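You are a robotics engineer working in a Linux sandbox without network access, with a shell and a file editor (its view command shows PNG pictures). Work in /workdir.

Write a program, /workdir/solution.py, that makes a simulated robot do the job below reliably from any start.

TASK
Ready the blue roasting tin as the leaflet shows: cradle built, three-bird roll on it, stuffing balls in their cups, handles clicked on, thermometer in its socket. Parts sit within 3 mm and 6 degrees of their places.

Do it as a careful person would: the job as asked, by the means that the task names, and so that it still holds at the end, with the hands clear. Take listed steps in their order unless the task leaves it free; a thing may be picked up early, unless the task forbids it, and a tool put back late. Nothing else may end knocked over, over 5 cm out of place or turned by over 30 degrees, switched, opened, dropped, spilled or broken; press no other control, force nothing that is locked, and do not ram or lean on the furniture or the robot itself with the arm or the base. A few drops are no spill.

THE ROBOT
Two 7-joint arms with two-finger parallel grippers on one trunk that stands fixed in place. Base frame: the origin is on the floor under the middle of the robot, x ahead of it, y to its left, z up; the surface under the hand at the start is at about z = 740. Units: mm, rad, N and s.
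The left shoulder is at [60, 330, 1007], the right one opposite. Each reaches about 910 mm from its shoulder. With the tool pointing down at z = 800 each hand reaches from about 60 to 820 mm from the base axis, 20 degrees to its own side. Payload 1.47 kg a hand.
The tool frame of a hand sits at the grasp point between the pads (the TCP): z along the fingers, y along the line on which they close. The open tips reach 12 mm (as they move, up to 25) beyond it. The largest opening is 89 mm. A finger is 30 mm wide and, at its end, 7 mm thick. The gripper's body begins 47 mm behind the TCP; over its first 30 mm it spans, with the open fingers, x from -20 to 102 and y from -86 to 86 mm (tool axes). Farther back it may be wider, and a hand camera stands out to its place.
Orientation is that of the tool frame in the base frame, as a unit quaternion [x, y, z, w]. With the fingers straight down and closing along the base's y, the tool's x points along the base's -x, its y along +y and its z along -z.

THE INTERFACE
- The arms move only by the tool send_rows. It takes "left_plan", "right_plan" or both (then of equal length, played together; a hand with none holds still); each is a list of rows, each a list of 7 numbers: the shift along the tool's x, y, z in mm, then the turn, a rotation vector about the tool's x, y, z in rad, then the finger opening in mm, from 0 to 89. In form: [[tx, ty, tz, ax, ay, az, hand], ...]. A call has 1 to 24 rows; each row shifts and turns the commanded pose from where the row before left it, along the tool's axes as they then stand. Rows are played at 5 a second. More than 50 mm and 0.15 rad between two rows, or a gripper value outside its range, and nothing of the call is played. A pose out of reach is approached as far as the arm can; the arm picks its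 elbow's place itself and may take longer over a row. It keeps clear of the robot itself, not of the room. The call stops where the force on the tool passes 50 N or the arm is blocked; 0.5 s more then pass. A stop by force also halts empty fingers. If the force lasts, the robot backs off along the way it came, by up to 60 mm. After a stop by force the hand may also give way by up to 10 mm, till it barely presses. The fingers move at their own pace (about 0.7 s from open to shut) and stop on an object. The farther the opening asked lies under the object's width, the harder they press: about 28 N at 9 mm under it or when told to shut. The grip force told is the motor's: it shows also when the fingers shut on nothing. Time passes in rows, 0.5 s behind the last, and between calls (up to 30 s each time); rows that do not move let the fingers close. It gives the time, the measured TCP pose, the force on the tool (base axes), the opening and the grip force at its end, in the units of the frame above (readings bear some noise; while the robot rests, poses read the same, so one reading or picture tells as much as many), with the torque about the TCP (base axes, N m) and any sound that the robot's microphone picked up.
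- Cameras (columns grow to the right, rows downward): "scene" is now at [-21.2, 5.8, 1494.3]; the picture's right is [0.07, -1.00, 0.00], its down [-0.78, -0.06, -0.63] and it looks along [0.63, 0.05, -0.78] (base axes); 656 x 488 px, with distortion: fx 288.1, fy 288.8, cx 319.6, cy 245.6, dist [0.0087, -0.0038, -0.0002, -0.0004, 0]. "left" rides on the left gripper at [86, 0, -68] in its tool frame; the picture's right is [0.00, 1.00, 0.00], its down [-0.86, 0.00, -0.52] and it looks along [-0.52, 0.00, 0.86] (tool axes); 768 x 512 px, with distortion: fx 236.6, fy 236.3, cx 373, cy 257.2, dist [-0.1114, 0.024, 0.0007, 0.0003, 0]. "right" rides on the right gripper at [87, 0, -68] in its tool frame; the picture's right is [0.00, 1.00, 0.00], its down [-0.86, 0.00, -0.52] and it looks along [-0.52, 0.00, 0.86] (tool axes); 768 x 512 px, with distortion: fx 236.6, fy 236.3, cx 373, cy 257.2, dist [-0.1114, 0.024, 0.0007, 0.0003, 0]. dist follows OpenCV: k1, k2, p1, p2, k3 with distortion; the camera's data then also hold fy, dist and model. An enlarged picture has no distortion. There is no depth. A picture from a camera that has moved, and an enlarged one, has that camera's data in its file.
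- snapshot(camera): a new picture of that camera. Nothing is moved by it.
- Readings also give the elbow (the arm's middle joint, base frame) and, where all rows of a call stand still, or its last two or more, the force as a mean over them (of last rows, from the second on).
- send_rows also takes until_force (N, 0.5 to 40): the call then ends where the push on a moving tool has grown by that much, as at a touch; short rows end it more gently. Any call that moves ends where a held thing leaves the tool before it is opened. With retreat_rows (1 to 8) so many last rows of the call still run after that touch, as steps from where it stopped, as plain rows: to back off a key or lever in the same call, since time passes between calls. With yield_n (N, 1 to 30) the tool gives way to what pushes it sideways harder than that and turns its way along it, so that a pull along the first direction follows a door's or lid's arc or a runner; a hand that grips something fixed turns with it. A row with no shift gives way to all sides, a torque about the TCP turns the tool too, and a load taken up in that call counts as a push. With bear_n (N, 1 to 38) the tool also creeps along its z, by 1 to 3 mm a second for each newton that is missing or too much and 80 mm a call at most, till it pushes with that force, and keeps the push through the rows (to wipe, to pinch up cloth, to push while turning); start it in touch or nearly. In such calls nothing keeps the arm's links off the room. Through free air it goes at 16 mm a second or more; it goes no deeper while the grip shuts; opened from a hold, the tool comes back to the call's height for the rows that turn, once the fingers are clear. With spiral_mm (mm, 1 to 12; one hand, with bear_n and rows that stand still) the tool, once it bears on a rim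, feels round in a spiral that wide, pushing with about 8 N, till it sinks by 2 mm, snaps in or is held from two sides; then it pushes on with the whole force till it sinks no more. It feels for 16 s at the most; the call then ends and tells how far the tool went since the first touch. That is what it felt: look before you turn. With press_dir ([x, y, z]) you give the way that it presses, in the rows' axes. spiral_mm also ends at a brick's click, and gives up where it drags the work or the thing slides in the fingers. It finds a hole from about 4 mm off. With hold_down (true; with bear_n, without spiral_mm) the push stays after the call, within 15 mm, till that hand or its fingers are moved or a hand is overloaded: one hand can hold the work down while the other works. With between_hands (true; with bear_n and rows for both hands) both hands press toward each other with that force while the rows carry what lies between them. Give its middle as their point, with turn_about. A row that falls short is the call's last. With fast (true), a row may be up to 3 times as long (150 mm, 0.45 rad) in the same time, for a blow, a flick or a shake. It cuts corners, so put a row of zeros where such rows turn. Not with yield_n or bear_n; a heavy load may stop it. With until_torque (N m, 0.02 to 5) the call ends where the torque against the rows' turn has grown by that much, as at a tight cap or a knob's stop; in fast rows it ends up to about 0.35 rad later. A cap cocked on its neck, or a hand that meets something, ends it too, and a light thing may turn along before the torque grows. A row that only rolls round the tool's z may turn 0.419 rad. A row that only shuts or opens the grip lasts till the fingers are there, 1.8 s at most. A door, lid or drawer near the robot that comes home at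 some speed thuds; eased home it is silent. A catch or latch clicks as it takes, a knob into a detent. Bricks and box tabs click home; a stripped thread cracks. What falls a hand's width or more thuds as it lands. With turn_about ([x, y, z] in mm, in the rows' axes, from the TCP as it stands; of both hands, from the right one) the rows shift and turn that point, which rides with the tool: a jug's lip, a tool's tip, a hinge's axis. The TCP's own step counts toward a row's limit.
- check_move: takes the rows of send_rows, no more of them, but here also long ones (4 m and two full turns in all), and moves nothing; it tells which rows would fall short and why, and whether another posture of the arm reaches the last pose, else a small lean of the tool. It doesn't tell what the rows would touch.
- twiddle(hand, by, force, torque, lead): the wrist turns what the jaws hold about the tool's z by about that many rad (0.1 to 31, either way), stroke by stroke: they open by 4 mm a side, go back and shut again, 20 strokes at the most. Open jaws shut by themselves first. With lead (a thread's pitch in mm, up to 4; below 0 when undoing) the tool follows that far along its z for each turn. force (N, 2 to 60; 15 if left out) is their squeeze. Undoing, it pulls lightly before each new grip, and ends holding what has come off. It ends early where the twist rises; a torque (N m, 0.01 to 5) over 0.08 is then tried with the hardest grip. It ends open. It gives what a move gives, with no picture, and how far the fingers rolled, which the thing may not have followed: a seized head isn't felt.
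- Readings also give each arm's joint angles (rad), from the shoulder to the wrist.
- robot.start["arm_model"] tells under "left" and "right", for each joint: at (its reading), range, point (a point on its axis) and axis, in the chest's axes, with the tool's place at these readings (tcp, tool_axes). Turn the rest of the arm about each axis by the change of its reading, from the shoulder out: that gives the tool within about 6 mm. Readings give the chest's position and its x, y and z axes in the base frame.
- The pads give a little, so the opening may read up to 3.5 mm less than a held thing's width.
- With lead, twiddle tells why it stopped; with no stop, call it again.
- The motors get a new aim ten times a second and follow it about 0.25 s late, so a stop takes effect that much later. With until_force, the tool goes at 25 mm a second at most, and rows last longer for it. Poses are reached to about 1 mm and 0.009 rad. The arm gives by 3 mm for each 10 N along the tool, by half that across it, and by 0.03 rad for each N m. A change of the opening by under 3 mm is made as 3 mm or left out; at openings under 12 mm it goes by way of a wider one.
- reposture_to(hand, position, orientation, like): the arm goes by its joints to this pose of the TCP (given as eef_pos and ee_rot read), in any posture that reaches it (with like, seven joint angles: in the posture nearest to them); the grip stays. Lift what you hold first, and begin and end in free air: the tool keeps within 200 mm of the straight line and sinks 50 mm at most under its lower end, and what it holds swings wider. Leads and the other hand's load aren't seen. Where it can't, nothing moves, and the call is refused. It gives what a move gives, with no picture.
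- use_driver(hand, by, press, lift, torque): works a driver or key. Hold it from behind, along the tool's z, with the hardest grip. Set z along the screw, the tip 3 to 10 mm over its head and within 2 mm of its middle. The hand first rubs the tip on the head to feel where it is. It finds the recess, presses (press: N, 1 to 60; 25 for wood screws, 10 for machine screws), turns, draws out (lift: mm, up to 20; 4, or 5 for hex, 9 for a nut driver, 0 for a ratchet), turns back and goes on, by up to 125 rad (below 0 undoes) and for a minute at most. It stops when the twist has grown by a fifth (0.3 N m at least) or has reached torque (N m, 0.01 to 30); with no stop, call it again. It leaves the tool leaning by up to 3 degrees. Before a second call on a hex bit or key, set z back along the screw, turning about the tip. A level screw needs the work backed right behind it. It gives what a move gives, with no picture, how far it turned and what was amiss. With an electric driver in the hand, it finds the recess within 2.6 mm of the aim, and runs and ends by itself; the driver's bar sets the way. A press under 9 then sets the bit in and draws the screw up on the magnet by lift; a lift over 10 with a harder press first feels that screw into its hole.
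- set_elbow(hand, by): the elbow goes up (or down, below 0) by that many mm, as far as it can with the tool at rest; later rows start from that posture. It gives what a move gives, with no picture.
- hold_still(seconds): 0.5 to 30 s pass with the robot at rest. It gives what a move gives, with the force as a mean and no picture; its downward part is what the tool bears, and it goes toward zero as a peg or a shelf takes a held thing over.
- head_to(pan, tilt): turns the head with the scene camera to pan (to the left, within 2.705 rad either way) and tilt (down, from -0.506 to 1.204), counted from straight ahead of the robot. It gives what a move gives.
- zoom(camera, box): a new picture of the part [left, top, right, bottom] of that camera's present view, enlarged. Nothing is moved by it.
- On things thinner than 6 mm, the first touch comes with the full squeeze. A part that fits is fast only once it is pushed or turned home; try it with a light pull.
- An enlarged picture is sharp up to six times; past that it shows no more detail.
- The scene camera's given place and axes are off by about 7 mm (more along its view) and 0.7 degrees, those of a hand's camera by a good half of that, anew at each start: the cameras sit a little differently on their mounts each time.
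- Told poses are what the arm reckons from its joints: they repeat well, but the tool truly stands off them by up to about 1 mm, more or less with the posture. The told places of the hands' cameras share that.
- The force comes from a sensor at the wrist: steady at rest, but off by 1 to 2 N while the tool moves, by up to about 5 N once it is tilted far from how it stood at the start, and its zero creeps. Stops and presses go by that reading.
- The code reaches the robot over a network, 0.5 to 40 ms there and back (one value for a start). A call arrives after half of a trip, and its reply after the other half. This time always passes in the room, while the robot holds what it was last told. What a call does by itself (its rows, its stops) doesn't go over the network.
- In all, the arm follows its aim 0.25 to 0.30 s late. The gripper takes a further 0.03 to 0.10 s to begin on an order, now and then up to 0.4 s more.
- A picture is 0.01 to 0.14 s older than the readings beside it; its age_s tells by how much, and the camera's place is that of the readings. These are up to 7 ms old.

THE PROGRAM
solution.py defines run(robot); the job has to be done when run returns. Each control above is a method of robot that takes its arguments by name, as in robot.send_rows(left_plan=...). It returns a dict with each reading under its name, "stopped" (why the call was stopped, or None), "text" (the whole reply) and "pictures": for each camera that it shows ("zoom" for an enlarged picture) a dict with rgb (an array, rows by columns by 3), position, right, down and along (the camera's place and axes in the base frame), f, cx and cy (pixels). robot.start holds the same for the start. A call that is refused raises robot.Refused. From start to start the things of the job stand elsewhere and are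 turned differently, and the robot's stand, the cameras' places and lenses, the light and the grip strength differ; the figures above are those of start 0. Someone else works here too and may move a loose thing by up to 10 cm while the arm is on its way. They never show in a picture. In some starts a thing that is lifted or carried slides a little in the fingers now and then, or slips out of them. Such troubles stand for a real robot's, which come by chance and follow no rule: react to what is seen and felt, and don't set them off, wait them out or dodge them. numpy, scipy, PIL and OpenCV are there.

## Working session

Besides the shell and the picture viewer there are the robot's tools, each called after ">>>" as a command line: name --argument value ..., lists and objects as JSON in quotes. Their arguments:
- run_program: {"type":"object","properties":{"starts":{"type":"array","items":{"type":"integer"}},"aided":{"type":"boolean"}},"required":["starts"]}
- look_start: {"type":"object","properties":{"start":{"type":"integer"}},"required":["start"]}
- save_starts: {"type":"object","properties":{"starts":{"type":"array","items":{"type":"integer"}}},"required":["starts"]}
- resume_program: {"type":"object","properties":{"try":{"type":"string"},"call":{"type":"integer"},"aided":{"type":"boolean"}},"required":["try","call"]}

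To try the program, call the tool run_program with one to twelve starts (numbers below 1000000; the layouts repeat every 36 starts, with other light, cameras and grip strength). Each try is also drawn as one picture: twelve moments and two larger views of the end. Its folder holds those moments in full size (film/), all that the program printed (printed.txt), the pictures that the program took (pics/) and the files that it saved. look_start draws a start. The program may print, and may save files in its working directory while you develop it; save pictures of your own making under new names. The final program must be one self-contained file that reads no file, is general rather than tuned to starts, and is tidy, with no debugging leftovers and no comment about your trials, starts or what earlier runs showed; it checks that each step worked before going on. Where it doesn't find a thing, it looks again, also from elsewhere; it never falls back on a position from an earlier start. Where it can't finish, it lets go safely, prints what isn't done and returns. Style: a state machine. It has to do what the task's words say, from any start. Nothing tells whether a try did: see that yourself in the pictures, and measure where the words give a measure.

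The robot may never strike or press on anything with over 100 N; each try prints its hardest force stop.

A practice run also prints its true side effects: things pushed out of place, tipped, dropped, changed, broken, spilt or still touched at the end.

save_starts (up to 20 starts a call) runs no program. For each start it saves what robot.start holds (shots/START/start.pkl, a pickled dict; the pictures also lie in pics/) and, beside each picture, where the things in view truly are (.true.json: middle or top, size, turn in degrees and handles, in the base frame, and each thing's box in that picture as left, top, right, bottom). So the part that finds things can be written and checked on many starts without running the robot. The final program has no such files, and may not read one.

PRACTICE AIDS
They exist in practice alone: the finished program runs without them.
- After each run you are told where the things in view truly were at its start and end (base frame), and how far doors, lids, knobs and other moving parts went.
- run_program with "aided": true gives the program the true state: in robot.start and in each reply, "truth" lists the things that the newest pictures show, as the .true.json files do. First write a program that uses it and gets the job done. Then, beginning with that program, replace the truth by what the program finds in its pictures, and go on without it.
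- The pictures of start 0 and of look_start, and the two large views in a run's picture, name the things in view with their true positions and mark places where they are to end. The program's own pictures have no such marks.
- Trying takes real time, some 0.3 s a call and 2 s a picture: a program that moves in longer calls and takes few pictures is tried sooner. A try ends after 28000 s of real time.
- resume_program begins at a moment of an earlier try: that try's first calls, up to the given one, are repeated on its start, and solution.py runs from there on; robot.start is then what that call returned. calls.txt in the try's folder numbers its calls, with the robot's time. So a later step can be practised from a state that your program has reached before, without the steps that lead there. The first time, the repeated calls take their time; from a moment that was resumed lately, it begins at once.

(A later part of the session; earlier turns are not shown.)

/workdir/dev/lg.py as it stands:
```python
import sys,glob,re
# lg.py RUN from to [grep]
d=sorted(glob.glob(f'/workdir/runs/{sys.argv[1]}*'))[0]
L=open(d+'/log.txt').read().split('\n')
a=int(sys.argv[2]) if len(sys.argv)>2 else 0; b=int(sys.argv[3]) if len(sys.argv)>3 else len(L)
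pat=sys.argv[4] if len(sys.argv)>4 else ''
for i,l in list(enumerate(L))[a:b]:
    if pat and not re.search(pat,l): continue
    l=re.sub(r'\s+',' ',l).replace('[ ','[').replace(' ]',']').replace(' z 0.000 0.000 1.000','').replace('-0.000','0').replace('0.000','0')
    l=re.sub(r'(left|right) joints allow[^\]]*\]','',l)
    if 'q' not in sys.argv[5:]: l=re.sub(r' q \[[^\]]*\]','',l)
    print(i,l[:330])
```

```bash
cd /workdir && python3 dev/lg.py 024_start6 1440 1900 '^move|==|SETBACK|SLID|slid|in hand|seat h|fit (h|f)|zoom|found|entered|heard|left the' | cut -c1-170 | grep -v "zoom [0-9]* \[[0-9, ]*\]$" | head -90
```

```text
1446 == CHOOSE
1448 move left handle (546.4 449.4 771.6 yaw -0.7 z 0.003 0.259 -0.966) -> (466.5 60.0 771.6 yaw 90.0 z -0.259 0 -0.966) False
1449 == AIM
1456  fit handle (549.2 457.6 747.7 yaw -0.8 z 0.002 0.003 1.000) moved [2.68 1.77 0.19 -0.15 0.11 -0.07] proof 0.84
1457 == GRASP
1461  fit handle (549.2 457.5 747.7 yaw -0.8 z 0.002 0.003 1.000) moved [0.01 -0.12 0. -0. -0. 0.] proof 0.83
1468  fit handle (549.5 459.3 746.6 yaw -0.7 z -0.003 -0.255 0.967) moved [-2.1 0.89 -1.11 -0.03 -0.12 0.12] proof 0.72
1469  in hand [-2.29 5.49 1.93 14.8 -0.01 -0.12]
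1470 == LIFT
1474  fit handle (549.2 459.9 796.1 yaw -0.9 z -0.009 -0.254 0.967) moved [-0.18 -0. -1.1 -0. -0.37 -0.] proof 0.74
1475  in hand [-2.63 5.5 3.03 14.8 0.35 -0.17]
1476  fit handle (549.2 459.9 795.9 yaw -0.9 z -0.011 -0.254 0.967) moved [-0.18 0. -1.32 0. -0.5 -0.] proof 0.74
1477  in hand [-2.69 5.5 3.25 14.8 0.48 -0.19]
1478  slid? [0.74 0.74 0.74]
1479 == CARRY
1484  l t 879.6 [468.1 171.7 840.5] e [-111.82 -8.23 -18.2 0.07 -0.03 -0.] F [1.7 0.7 0.2] M [-0.1 0.24 0.] gap 8.4 0.1 stopped in row 4 (left hand): the held thing left 
1485 SETBACK the arm was stopped on its way
1486 == RECOVER
1491 == SURVEY
1506  found handle (461.0 218.8 747.5 yaw 65.3)
1507 == CHOOSE
1509 move left handle (461.0 218.8 772.5 yaw 65.3 z 0 0 -1.000) -> (616.4 15.4 851.7 yaw 0.2 z 0 0 -1.000) True
1510 == AIM
1518  fit handle (460.7 220.5 745.5 yaw 65.6 z 0.006 -0.004 1.000) moved [1.42 0.91 -2. 0.39 -0.06 0.26] proof 0.52
1519 == GRASP
1523  fit handle (461.0 220.0 745.5 yaw 65.8 z 0.006 -0.004 1.000) moved [-0.27 -0.42 0. -0. -0. 0.21] proof 0.42
1530  fit handle (461.5 219.9 743.2 yaw 65.6 z 0.008 0.010 1.000) moved [-1.78 -0.23 -2.14 0.01 0.63 -0.05] proof 0.49
1531  in hand [-1.35 0.24 1.94 0.01 -0.6 0.05]
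1532 == LIFT
1536  fit handle (461.2 219.7 791.4 yaw 65.7 z 0 -0.029 1.000) moved [-0.4 -0. -2.29 -0. -2.04 0.] proof 0.57
1537  in hand [-2.67 0.23 4.24 0.01 1.45 0.05]
1538  fit handle (461.2 219.7 790.3 yaw 65.7 z -0.005 -0.040 0.999) moved [-0.39 -0. -3.38 -0. -2.79 0.] proof 0.58
1539  in hand [-3. 0.23 5.33 0.01 2.2 0.05]
1540  slid? [0.49 0.57 0.58]
1541 SLID [-1.39 -0. 2.25 -0. 2.04 0.]
1542 == CARRY
1556  fit frame (617.0 14.6 744.6 yaw -89.7 z -0.001 -0.001 1.000) moved [0.74 0.64 0.6 0.05 0.05 0.07] proof 0.58
1558  fit handle (616.5 15.3 872.5 yaw 0.1 z -0.017 0 1.000) moved [0.02 -0. -1.32 -0. -1.52 0.] proof 0.55
1559  in hand [-3.28 0.23 5.58 0.01 2.97 0.05]
1560  fit handle (616.5 15.3 871.9 yaw 0.1 z -0.024 0 1.000) moved [0.04 -0. -1.84 -0. -1.93 0.] proof 0.55
1561  in hand [-3.43 0.23 6.11 0.01 3.38 0.05]
1562  slid? [0.54 0.55 0.55]
1563 == SEAT
1577 entered at (0.0, 0.0)
1580 seat height 7.1 error [-0.22 -0.67]
1581 SETBACK the handle doesn't go down into its place
1582 == RECOVER
1586 == SURVEY
1600 == CARRY
1606  fit handle (400.3 120.2 793.5 yaw -30.0 z -0.026 0.018 1.000) moved [-0.1 0. -1.62 -0. -2.66 0.] proof 0.58
1607  in hand [-3.9 0.23 5.91 0.01 4.11 0.05]
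1608  fit handle (400.3 120.2 792.8 yaw -30.0 z -0.034 0.022 0.999) moved [-0.07 0. -2.25 -0. -3.19 0.] proof 0.58
1609  in hand [-4.07 0.23 6.56 0.01 4.64 0.05]
1610  slid? [0.55 0.58 0.58]
1611 == SEAT
1619 seat height -1.6 error [0.26 0.06]
1620 == RELEASE
1628 == CHOOSE
1630 move left handle (400.2 120.1 770.9 yaw -29.9 z -0.003 -0.001 -1.000) -> (616.3 15.4 851.7 yaw 0.2 z 0 0 -1.000) True
1631 == AIM
1638  fit handle (400.9 121.1 745.3 yaw -29.6 z -0.001 -0.004 1.000) moved [0.12 1.28 -0.6 0.37 -0.07 0.33] proof 0.53
1639 == GRASP
1643  fit handle (401.5 120.8 745.3 yaw -29.7 z -0.001 -0.004 1.000) moved [0.64 0.02 0. 0. 0. -0.13] proof 0.42
1650  fit handle (401.4 121.5 743.1 yaw -29.8 z 0.008 -0.008 1.000) moved [-1.64 -0.2 -1.94 0.01 0.59 0.02] proof 0.5
1651  in hand [-1.27 0.2 2.44 0.01 -0.49 -0.02]
1652 == LIFT
1656  fit handle (400.8 121.9 790.6 yaw -29.8 z -0.031 0.015 0.999) moved [-0.61 0. -3.13 -0. -2.59 0.] proof 0.6
1657  in hand [-3.04 0.2 5.58 0.01 2.1 -0.02]
1658  fit handle (400.9 121.8 789.1 yaw -29.8 z -0.051 0.026 0.998) moved [-0.47 0. -4.66 -0. -3.91 0.] proof 0.6
1659  in hand [-3.49 0.2 7.14 0.01 3.42 -0.02]
1660  slid? [0.5 0.6 0.6]
1661 SLID [-1.88 -0. 3.08 0. 2.59 0.]
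1662 == CARRY
1676  fit frame (617.1 14.7 744.6 yaw -89.7 z 0 -0.002 1.000) moved [0.75 0.91 0.59 0.02 0.09 0.05] proof 0.56
1678  fit handle (616.7 15.3 874.2 yaw 0.4 z -0.005 0 1.000) moved [0.14 -0. -0.51 -0. -0.89 0.] proof 0.55
1679  in hand [-3.27 0.2 6.1 0.01 2.99 -0.02]
1680  fit handle (616.8 15.3 873.7 yaw 0.4 z -0.014 0 1.000) moved [0.21 -0. -1.03 -0. -1.38 0.] proof 0.54
1681  in hand [-3.4 0.2 6.63 0.01 3.49 -0.02]
1682  slid? [0.55 0.55 0.54]
1683 == SEAT
1697 entered at (0.0, 0.0)
1700 seat height 6.02 error [-0.28 -0.46]
1739 SETBACK the handle doesn't click on
1740 == RECOVER
1744 == SURVEY
1758 == CARRY
1773  fit frame (616.9 14.7 744.1 yaw -89.8 z 0 -0.002 1.000) moved [0.78 0.6 0.14 -0.01 0.12 -0.08] proof 0.59
1775  fit handle (611.8 15.7 876.2 yaw 0.2 z -0.027 0.001 1.000) moved [-4.83 0. 1.3 -0. -2.35 0.] proof 0.07
1776  fit handle (617.9 15.8 894.7 yaw 0.2 z -0.053 0.001 0.999) moved [0.93 0. 19.86 -0. -3.87 0.] proof 0.56
1777  in hand [-4.53 0.21 -14.18 0.01 5.97 -0.02]
```

```bash
cd /workdir && python3 dev/lg.py 024_start6 1510 1565 'zoom' | cut -c1-60 | tr '\n' ';'; python3 dev/fits.py 024_start6 600 3 $(python3 dev/lg.py 024_start6 1510 1540 'zoom' | awk '{print $3}' | tr '\n' ' ') 184x
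```

```text
1514  zoom 188 [103, 92, 480, 344];1517  zoom 189 [190, 92, 567, 344];1522  zoom 190 [181, 106, 581, 373];1529  zoom 191 [166, 120, 595, 406];1535  zoom 192 [166, 120, 595, 406];1546  zoom 193 [43, 32, 482, 324];1550  zoom 194 [159, 127, 452, 322];1553  zoom 195 [299, 128, 592, 323];1557  zoom 196 [171, 120, 590, 399];
```

View /workdir/m1.png

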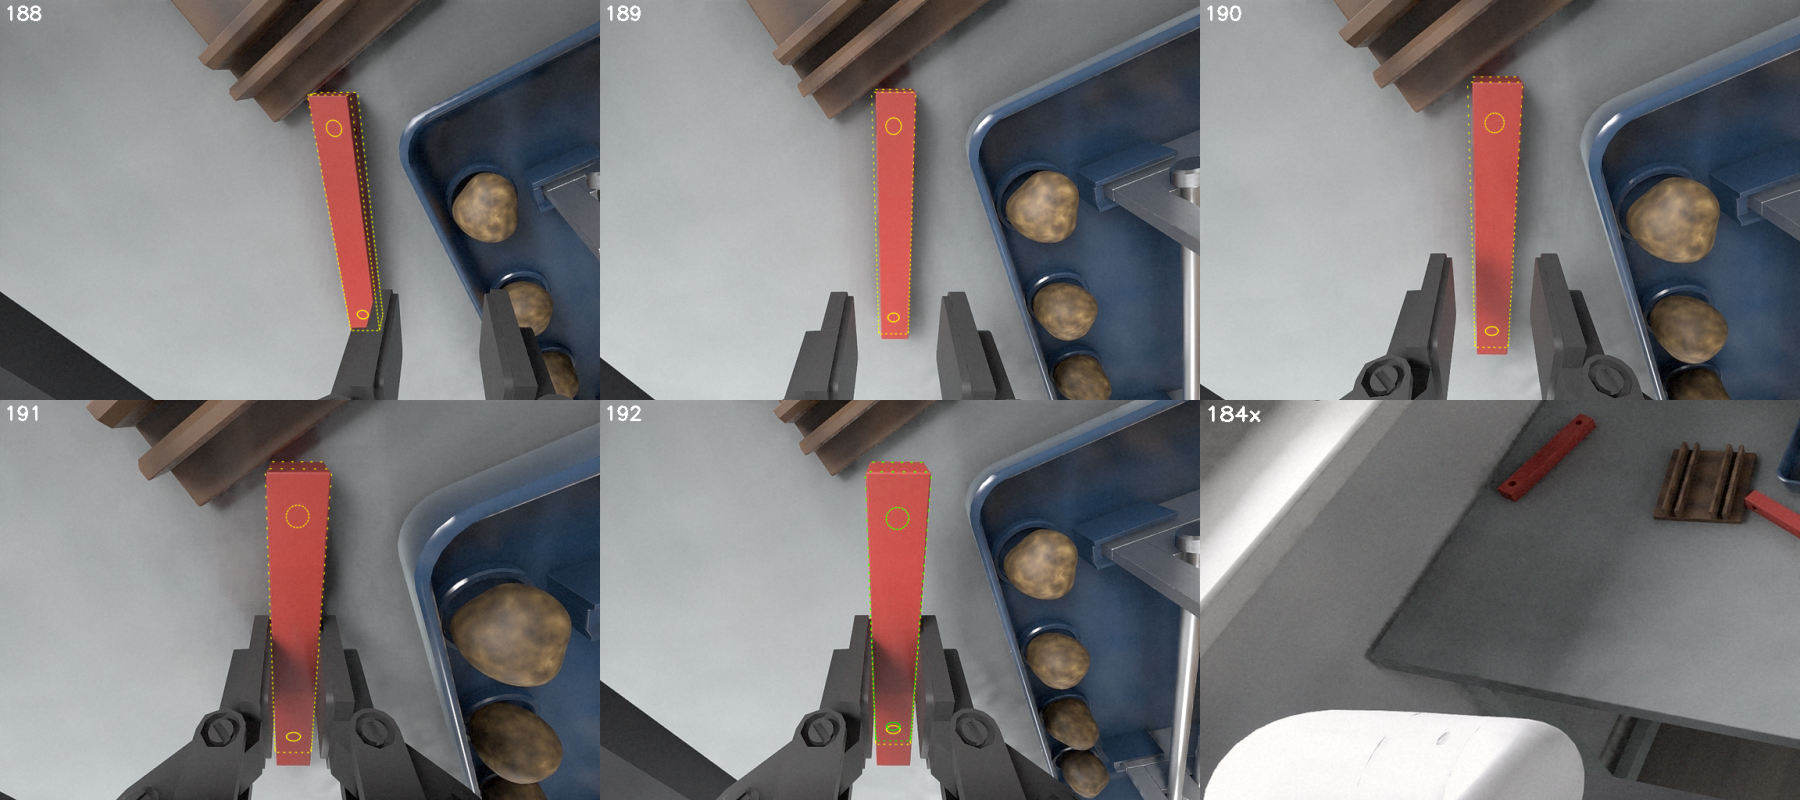

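```bash
cd /workdir && ls && wc -l src/*.py && cat build.py && cat dev/ed.py && ls dev runs
```

```text
build.py
dev
m1.png
m2.png
mont.py
pics
runs
shots
solution.py
src
start0
    82 src/10_geom.py
    46 src/15_dev.py
   128 src/20_shape.py
   118 src/25_parts.py
   137 src/27_kinds.py
   195 src/30_picture.py
   182 src/35_find.py
   146 src/40_arm.py
   161 src/50_hand.py
   175 src/60_world.py
   243 src/70_plan.py
   520 src/80_job.py
  2133 total
import glob,sys
final='final' in sys.argv
extra=[a for a in sys.argv[1:] if a.endswith('.py')]
files=sorted(glob.glob('/workdir/src/*.py'))
text=''.join(open(f).read() for f in files)
if final: text=''.join(l for l in text.splitlines(True) if not l.rstrip().endswith('#dev')).rstrip()+'\n'
text+=''.join('\n\n'+open(f).read() for f in extra)
compile(text,'solution.py','exec')
open('/workdir/solution.py','w').write(text); print(len(text.splitlines()),'lines')
def sub(f,a,b,n=1):
    f='/workdir/src/'+f if not f.startswith('/') else f
    import glob
    f=glob.glob(f+'*')[0]
    s=open(f).read(); assert s.count(a)>=1,(f,a)
    assert n!=1 or s.count(a)==1,('ambiguous',f,a)
    open(f,'w').write(s.replace(a,b))
def block(f,start,end,new):
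    import glob
    f=glob.glob('/workdir/src/'+f+'*')[0]
    s=open(f).read(); assert s.count(start)==1,(f,start,s.count(start)); i=s.index(start); j=s.index(end,i+len(start)) if end else len(s)
    open(f,'w').write(s[:i]+new+s[j:])
dev:
cat.py
ed.py
errs.py
fit_frame.py
fit_rest.py
fit_tin.py
fit_tin2.py
fit_tin3.py
fits.py
fk.py
lg.py
mkresume.py
mkworld.py
mount13L.npy
mount13R.npy
mount2L.npy
parfit.py
plantest.py
sheet.py
swivel.py
tinset.pkl
tinset.py
u.py
v.py
world0.pkl
world1.pkl
world10.pkl
world3.pkl
world4.pkl
world5.pkl
world6.pkl
world7.pkl
world8.pkl
world9.pkl
x_base.py
x_fing.py
x_fix.py
x_handle.py
x_resume.py
x_roll.py
x_survey.py

runs:
002_start0
003_start2
004_start2
005_start2
006_start2
007_start13
008_start0
008_start1
008_start10
008_start3
008_start4
008_start5
008_start6
008_start7
008_start8
008_start9
009_start0
010_start0
011_start0
012_start0
013_start0
014_start0
015_start0
016_start0
017_start0
018_start0
019_start0
020_start0
021_start0
022_start0
023_start1
023_start3
023_start5
024_start0
024_start1
024_start10
024_start11
024_start12
024_start13
024_start2
024_start4
024_start6
024_start7
024_start8
024_start9
025_start7
```

```bash
cd /workdir && cat src/00*.py src/10_geom.py src/15_dev.py src/20_shape.py src/25_parts.py 2>/dev/null
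```

```text
import copy
import functools
import itertools
from collections import Counter
from contextlib import suppress
from dataclasses import dataclass
from enum import Enum, auto

import cv2
import numpy as np
from scipy.optimize import least_squares
from scipy.spatial import cKDTree
from scipy.spatial.transform import Rotation

# ---------------------------------------------------------------- rigid poses (4 x 4, mm)

X, Y, Z = np.eye(3)


def unit(v):
    v = np.asarray(v, float)
    return v / np.maximum(np.linalg.norm(v, axis=-1, keepdims=True), 1e-9)


def shift(x=0.0, y=0.0, z=0.0):
    T = np.eye(4)
    T[:3, 3] = x, y, z
    return T


def turn(axis, degrees):
    return twist([0, 0, 0, *(unit(axis) * degrees)])


def twist(v):
    """The pose with shift v[:3] and rotation vector v[3:] (degrees)."""
    T = shift(*v[:3])
    T[:3, :3] = cv2.Rodrigues(np.radians(np.asarray(v[3:], float)))[0]
    return T


def untwist(T):
    return np.r_[T[:3, 3], Rotation.from_matrix(T[:3, :3]).as_rotvec(degrees=True)]


def inverse(T):
    out = np.eye(4)
    out[:3, :3] = T[:3, :3].T
    out[:3, 3] = -T[:3, :3].T @ T[:3, 3]
    return out


def carry(T, points):
    return np.asarray(points, float) @ T[:3, :3].T + T[:3, 3]


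def flat(x, y, z, yaw):
    return shift(x, y, z) @ turn(Z, yaw)


def yaw_of(T):
    return np.degrees(np.arctan2(T[1, 0], T[0, 0]))


def wrap(degrees, period=360.0):
    return (degrees + period / 2) % period - period / 2


def apart(A, B):
    """Distance (mm) and angle (degrees) between two poses."""
    v = untwist(inverse(A) @ B)
    return np.linalg.norm(v[:3]), np.linalg.norm(v[3:])


def axes_pose(origin, x, z):
    z = unit(z)
    x = unit(x - z * (z @ x))
    T = shift(*origin)
    T[:3, :3] = np.c_[x, np.cross(z, x), z]
    return T


import pickle, time, json  #dev
_LOG = []; _FITS = []; _CALLS = [0, 0, 0]  #dev
def log(*a):  #dev
    if not _LOG: _LOG.append(open("log.txt", "w") if "OFFLINE" not in globals() else None); np.set_printoptions(precision=2, suppress=True, linewidth=200)  #dev
    print(*[round(float(v), 2) if isinstance(v, (float, np.floating)) else v for v in a], file=_LOG[0], flush=True)  #dev
def log_reply(h, r):  #dev
    _CALLS[0] += hasattr(h, 'aim')  #dev
    extra = [l for l in r["text"].split("\n") if not l.startswith(("left_", "right_", "t:", "chest", "head pan", "left joints al", "right joints al", "stopped in"))]  #dev
    e = untwist(inverse(h.aim) @ h.pose) if hasattr(h, "aim") else 0  #dev
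    log("   ", h.name[0], "t", r["t"], h.pose[:3, 3], "e", e, "F", h.force, "M", h.torque, "gap", h.gap, h.squeeze, "q", "[" + " ".join("%.3f" % a for a in h.joints) + "]", (r["stopped"] or "")[:(300 if "left the" in (r["stopped"] or "") else 90)], " | ".join(extra)[:300])  #dev
def pv(T):  #dev
    return "(%.1f %.1f %.1f yaw %.1f z %.3f %.3f %.3f)" % (*T[:3, 3], yaw_of(T), *T[:3, 2])  #dev
STOP = [99]  #dev
def _plain(o, memo, robot):  #dev
    if id(o) in memo: return ("ref", memo[id(o)])  #dev
    if o is robot: return ("robot",)  #dev
    if isinstance(o, Kind): return ("kind", o.name if o.name != "rack" else [k for k, r in RACKS.items() if r.kind is o][0].name + " rack")  #dev
    if isinstance(o, (Clutter, Picture, Exception)): return ("v", None)  #dev
    if isinstance(o, np.ndarray) and o.dtype == np.uint8: return ("rgb", o.shape)  #dev
    if isinstance(o, (list, tuple)): return (type(o).__name__, [_plain(x, memo, robot) for x in o])  #dev
    if isinstance(o, dict): return ("dict", [(_plain(k, memo, robot), _plain(x, memo, robot)) for k, x in o.items()])  #dev
    if type(o).__name__ in globals() and hasattr(o, "__dict__") and not isinstance(o, Enum):  #dev
        memo[id(o)] = n = len(memo); return ("obj", type(o).__name__, n, {k: _plain(x, memo, robot) for k, x in o.__dict__.items() if k != "cached"})  #dev
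    return ("v", o) if not isinstance(o, Enum) else ("state", o.name)  #dev
def _revive(p, memo, robot):  #dev
    t = p[0]  #dev
    if t == "ref": return memo[p[1]]  #dev
    if t == "robot": return robot  #dev
    if t == "state": return State[p[1]]  #dev
    if t == "kind": return {**{k.name: k for k in globals().values() if isinstance(k, Kind)}, **{k.name + " rack": r.kind for k, r in RACKS.items()}}[p[1]]  #dev
    if t == "rgb": return np.zeros(p[1], np.uint8)  #dev
    if t in ("list", "tuple"): return {"list": list, "tuple": tuple}[t](_revive(x, memo, robot) for x in p[1])  #dev
    if t == "dict": return {_revive(k, memo, robot): _revive(x, memo, robot) for k, x in p[1]}  #dev
    if t == "obj":  #dev
        memo[p[2]] = o = object.__new__(globals()[p[1]])  #dev
        if p[1] == "World": o.cached = (None, None)  #dev
        for k, x in p[3].items(): setattr(o, k, _revive(x, memo, robot))  #dev
        return o  #dev
    return p[1]  #dev
_STATES = []  #dev
def checkpoint(job, state):  #dev
    if "OFFLINE" in globals(): return  #dev
    if state.name in ("CHOOSE", "SEAT", "RECOVER", "CARRY", "FINISH", "RELEASE", "INSPECT", "DONE"):  #dev
        log("checkpoint", len(_STATES), "call", _CALLS[0] + _CALLS[2]); _STATES.append((state.name, _CALLS[0] + _CALLS[2], _plain(job, {}, job.robot)))  #dev
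        pickle.dump(_STATES[-1], open("state%03d.pkl" % (len(_STATES) - 1), "wb")); pickle.dump(_FITS, open("fits.pkl", "wb"))  #dev
        if state.name == "CHOOSE" and len(job.world.placed) >= STOP[0]: Job.choose = lambda s: State.FINISH  #dev
# ---------------------------------------------------------------- shapes

class Shape:
    """A part in its own frame: points on its edges, the convex solids that can hide them, and points on its skin."""

    PLANES = 14

    def __init__(self, spacing=3.0, mesh=5.0):
        self.spacing, self.mesh = spacing, mesh
        self.skin = np.zeros((0, 3))
        self.points = np.zeros((0, 3))
        self.tangents = np.zeros((0, 3))
        self.rounds = np.zeros((0, 7))
        self.solids = np.zeros((0, self.PLANES, 4))

    def _steps(self, length):
        n = max(1, int(round(length / self.spacing + 0.013)))
        return (np.arange(n)[:, None] + 0.5) / n

    def line(self, corners, T=np.eye(4), closed=False):
        corners = carry(T, corners)
        ends = np.roll(corners, -1, axis=0)
        for a, b in list(zip(corners, ends))[:None if closed else -1]:
            points = a + self._steps(np.linalg.norm(b - a)) * (b - a)
            self.points = np.r_[self.points, points]
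            self.tangents = np.r_[self.tangents, np.tile(unit(b - a), (len(points), 1))]
        return self

    def circle(self, radius, z, T=np.eye(4), first=0.0, sweep=360.0):
        a = np.radians(first + sweep * self._steps(max(np.radians(sweep) * radius, sweep / 36 * self.spacing)))
        self.points = np.r_[self.points, carry(T, np.c_[radius * np.cos(a), radius * np.sin(a), a * 0 + z])]
        self.tangents = np.r_[self.tangents, np.c_[-np.sin(a), np.cos(a), a * 0] @ T[:3, :3].T]
        return self

    def prism(self, outline, z0, z1, T=np.eye(4)):
        """A solid over a convex, anticlockwise outline."""
        outline = np.asarray(outline, float)
        self._cover(outline, z0, z1, T)
        side = unit(np.roll(outline, -1, axis=0) - outline)
        normals = np.r_[np.c_[side[:, 1], -side[:, 0], side[:, 0] * 0], [Z, -Z]]
        offsets = np.r_[(normals[:-2, :2] * outline).sum(1), z1, -z0]
        normals = normals @ T[:3, :3].T
        planes = np.c_[normals, offsets + normals @ T[:3, 3]]
        self.solids = np.r_[self.solids, planes[np.arange(self.PLANES) % len(planes)][None]]
        return self

    def _cover(self, outline, z0, z1, T):
        def spread(a, b):
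            return np.linspace(a, b, int(np.linalg.norm(np.subtract(b, a)) / self.mesh) + 2)

        rim = np.concatenate([spread(a, b)[:-1] for a, b in zip(outline, np.roll(outline, -1, axis=0))])
        grid = np.stack(np.meshgrid(*map(spread, outline.min(0), outline.max(0))), -1)[1:-1, 1:-1].reshape(-1, 2)
        inner = grid[[cv2.pointPolygonTest(outline.astype(np.float32), tuple(p), False) > 0 for p in grid]]
        layers = [(rim, z) for z in spread(z0, z1)] + [(inner, z0), (inner, z1)]
        self.skin = np.concatenate([self.skin] + [carry(T, np.c_[xy, np.full(len(xy), z)]) for xy, z in layers])

    def box(self, low, high, T=np.eye(4), edges=False):
        (x0, y0, z0), (x1, y1, z1) = np.minimum(low, high), np.maximum(low, high)
        outline = [(x0, y0), (x1, y0), (x1, y1), (x0, y1)]
        if edges:
            self.extrusion(outline, z0, z1, T)
        return self.prism(outline, z0, z1, T)

    def extrusion(self, outline, z0, z1, T=np.eye(4)):
        for z in (z0, z1):
            self.line([(x, y, z) for x, y in outline], T, closed=True)
        for x, y in outline:
            self.line([(x, y, z0), (x, y, z1)], T)
        return self

    def cylinder(self, radius, z0, z1, T=np.eye(4), rims=(0, 1)):
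        for k in rims:
            self.circle(radius, (z0, z1)[k], T)
        middles = carry(T, np.array([0, 0, z0]) + self._steps(z1 - z0) * [0, 0, z1 - z0])
        self.rounds = np.r_[self.rounds, np.c_[middles, np.tile([*T[:3, 2], radius], (len(middles), 1))]]
        a = np.radians(np.arange(12) * 30)
        return self.prism(np.c_[np.cos(a), np.sin(a)] * radius, z0, z1, T)

    def solids_at(self, T):
        normals = self.solids[..., :3] @ T[:3, :3].T
        return np.concatenate([normals, (self.solids[..., 3] + normals @ T[:3, 3])[..., None]], -1)

    def add(self, other, T=np.eye(4)):
        self.skin = np.r_[self.skin, carry(T, other.skin)]
        self.points = np.r_[self.points, carry(T, other.points)]
        self.tangents = np.r_[self.tangents, other.tangents @ T[:3, :3].T]
        r = other.rounds
        self.rounds = np.r_[self.rounds, np.c_[carry(T, r[:, :3]), r[:, 3:6] @ T[:3, :3].T, r[:, 6]]]
        self.solids = np.r_[self.solids, other.solids_at(T)]
        return self

    def edges(self, eye):
        """Edge points and tangents, with the outlines of the round parts as seen from eye."""
        middles, axes, radii = self.rounds[:, :3], self.rounds[:, 3:6], self.rounds[:, 6:]
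        sight = eye - middles
        sight -= axes * (sight * axes).sum(1, keepdims=True)
        sine = np.minimum(radii / np.maximum(np.linalg.norm(sight, axis=1, keepdims=True), 1e-6), 1)
        near = middles + radii * sine * unit(sight)
        side = radii * np.sqrt(1 - sine ** 2) * np.cross(axes, unit(sight))
        return np.r_[self.points, near + side, near - side], np.r_[self.tangents, axes, axes]


class Sphere(Shape):
    def __init__(self, radius):
        super().__init__()
        self.radius = radius
        for z in (0.3, 0.65, 0.95):
            self.cylinder(radius * np.sqrt(1.05 - z * z), -z * radius, z * radius, rims=())
        self.skin = unit(self.skin) * radius

    def edges(self, eye):
        sine = self.radius / np.linalg.norm(eye)
        rim = Shape(2.0).circle(self.radius * np.sqrt(1 - sine ** 2), self.radius * sine,
                                axes_pose((0, 0, 0), np.cross(eye, (0.1, 1, 0)), eye))
        return rim.points, rim.tangents


def hidden(points, eye, solids, margin=-0.2):
    """Which points lie behind (or in) one of the solids, grown by margin."""
    out = np.zeros(len(points), bool)
    for planes in solids:
        room = planes[:, 3] + margin - points @ planes[:, :3].T
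        rate = (eye - points) @ planes[:, :3].T
        t = room / np.where(np.abs(rate) < 1e-9, 1e-9, rate)
        out |= np.where(rate < -1e-9, t, 0).max(1).clip(0) < np.where(rate >= -1e-9, t, 1).min(1).clip(None, 1)
    return out


# ---------------------------------------------------------------- the kit, measured in mm

TABLE = 740.0
ALONG_X = axes_pose((0, 0, 0), Y, X)
HALF_TURNS = [np.eye(4), turn(Z, 180)]
CUPS = [(x, y) for x in (-99, -33, 33, 99) for y in (-85.7, 85.7)]
NOTCHES = [(0, 25.4), (21, 35.9), (-21, 35.9), (41.8, 42.0), (-41.8, 42.0)]
SLOT_X, SOCKET_X, TIN_FLOOR = 95.0, 129.3, 4.0


def tin_shape():
    """Origin on the table under the middle, x toward the thermometer's socket."""
    s = Shape(3.0)
    for radius, (k, (x, y)) in itertools.product((15, 12), enumerate([(135, 95), (95, 135)] * 2)):
        corner = turn(Z, 90 * k) @ shift(x, y)
        s.circle(radius, 28.85, corner, 0, 90).line([(radius, 0, 28.85), (radius, -2 * y, 28.85)], corner)
    for k in (1, -1):
        s.box((-147, k * 107, 0), (147, k * 110, 28.6)).box((k * 147, -107, 0), (k * 150, 107, 28.6))
    for x, y in CUPS:
        s.circle(17.55, 9, shift(x, y)).circle(14.6, 9, shift(x, y))
    s.skin = np.r_[s.skin, s.points]
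    for x, k in itertools.product((SLOT_X, -SLOT_X), (1, -1)):
        at = shift(x) @ np.diag([1.0, k, 1.0, 1.0])
        s.line([(-3.35, 58.25, 22.8), (3.35, 58.25, 22.8)], at)
        for j in (1, -1):
            s.box((x + j * 3.35, k * 29.85, 3), (x + j * 7.75, k * 62.5, 19.8))
            s.box((x + j * 5.4, k * 29.85, 3), (x + j * 7.75, k * 62.5, 22.8))
            s.line([(j * 5.4, 58.25, 22.8), (j * 5.4, 29.85, 22.8), (j * 7.75, 29.85, 22.8), (j * 7.75, 62.5, 22.8),
                    (0, 62.5, 22.8)], at)
            s.line([(j * 3.35, 58.25, 19.8), (j * 3.35, 29.85, 19.8)], at)
    s.cylinder(9.6, 3, 34.2, shift(SOCKET_X), rims=())
    return s.circle(8.5, 36, shift(SOCKET_X)).circle(4.3, 34.2, shift(SOCKET_X))


def frame_shape():
    """Origin in the middle of the lower edge, x across the plate."""
    s = Shape(2.0)
    half = [(57.8, 0), (57.8, 75.2), (47.85, 75.2), (46.05, 38.7), (37.5, 38.7), (37.5, 44.1), (34.75, 48.3),
            (28.15, 48.3), (25.4, 44.1), (25.4, 32.6), (16.6, 32.6), (16.6, 38.05), (13.85, 42.25), (7.2, 42.25),
            (4.45, 38.05), (4.45, 22.1)]
    s.extrusion(half + [(-y, z) for y, z in half[::-1]], -3, 3, ALONG_X).box((-3, -57.8, 0), (3, 57.8, 22.1))
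    for k in (1, -1):
        for y0, y1, z in ((4.45, 57.8, 32.6), (25.4, 57.8, 38.7), (4.45, 16.6, 38.05), (25.4, 37.5, 44.1),
                          (7.2, 13.85, 42.25), (28.15, 34.75, 48.3), (47.85, 57.8, 75.2)):
            s.box((-3, k * y0, 22), (3, k * y1, z))
        s.cylinder(3, 75.2, 86, shift(0, k * 53), rims=(1,)).circle(2, 87, shift(0, k * 53))
    return s


def rod_shape():
    s = Shape(3.0).cylinder(3.25, -101, 101, ALONG_X, rims=())
    s.spacing = 1.0
    return s.cylinder(5.9, 101.6, 107.4, ALONG_X).cylinder(5.9, -107.4, -101.6, ALONG_X)


def handle_shape():
    s = Shape(3.0).box((-66, -9, -7.5), (66, 9, 7.5), edges=True)
    s.spacing = 1.0
    for x, z in itertools.product((53, -53), (7.5, -7.5)):
        s.circle(3.3, z, shift(x))
    return s


def thermometer_shape():
    """Origin in the middle of the head, the stem along -z."""
    return Shape(2.0).cylinder(19.5, -5.7, 5.7).circle(17.7, 6.7).cylinder(4, -63, -5.7, rims=(0,))


def stand_shape():
    return Shape(2.0).cylinder(28, 0, 5).cylinder(11, 5, 33).circle(4.4, 32)


def roll_shape():
    s = Shape(3.0).cylinder(28.9, -66, 66, ALONG_X, rims=()).cylinder(25.5, -73, 73, ALONG_X, rims=())
    s.rounds, s.solids[0, :, 3] = s.rounds[s.rounds[:, 6] > 28], s.solids[0, :, 3] - 1
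    for x, side in itertools.product((-54.8, -27.4, 0, 27.4, 54.8), (0.9, -0.9)):
        s.circle(28.8, x + side, ALONG_X)
    return s.cylinder(23.8, -77.5, -73, ALONG_X, rims=(0,)).cylinder(23.8, 73, 77.5, ALONG_X, rims=(1,))


def squashed_roll_shape():
    s, section = Shape(3.0), np.diag([1, 0.85, 1.0, 1]) @ ALONG_X
    for x, radius in ((-77.5, 22.3), (-55, 28.3), (-27.5, 28.3), (0, 28.3), (27.5, 28.3), (55, 28.3), (77.5, 22.3)):
        s.circle(radius, x, section)
    a = np.radians(np.arange(12) * 30)
    return s.prism(np.c_[24 * np.cos(a), 28 * np.sin(a)], -70, 70, ALONG_X)


def tray_shape():
    s = Shape(4.0)
    for k in (1, -1):
        s.line([(-100, k * 119, 11), (100, k * 119, 11)]).line([(k * 119, -100, 11), (k * 119, 100, 11)])
    s.skin = np.r_[s.points, s.points * [0.96, 0.96, 0.8]]
    return s


def rack_shape(half, rail, height):
    """A plate with two rails along y."""
    s = Shape(4.0).box((-half[0], -half[1], 0), (*half, 7.5), edges=True)
    for k in (1, -1):
        s.box((k * rail[0], -half[1], 7), (k * rail[1], half[1], height))
    return s


def leaflet_shape():
    """Origin in the middle of the lower edge; the board leans back toward +x."""
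    board = Shape(5.0, 12.0).box((0, -210, 0), (1, 210, 305), turn(Y, 17.5), edges=True)
    return board.line([(0, -200, 9), (0, 200, 9)], turn(Y, 17.5))


def room_shape():
    """Origin on the table's near left corner; its skin is the side wall with the window sill, and the back wall."""
    s = Shape(6.0).line([(0, -900, 0), (0, 0, 0), (807, 0, 0), (807, -200, 0)])
    s.skin = (Shape(mesh=16.0).prism([(-400, 0), (807, 0), (807, 0.1)], 0, 640).box((-400, -68, 225), (365, 0, 255))
              .prism([(807, 0), (807, -1000), (807.1, 0)], 0, 400)).skin
    return s
```

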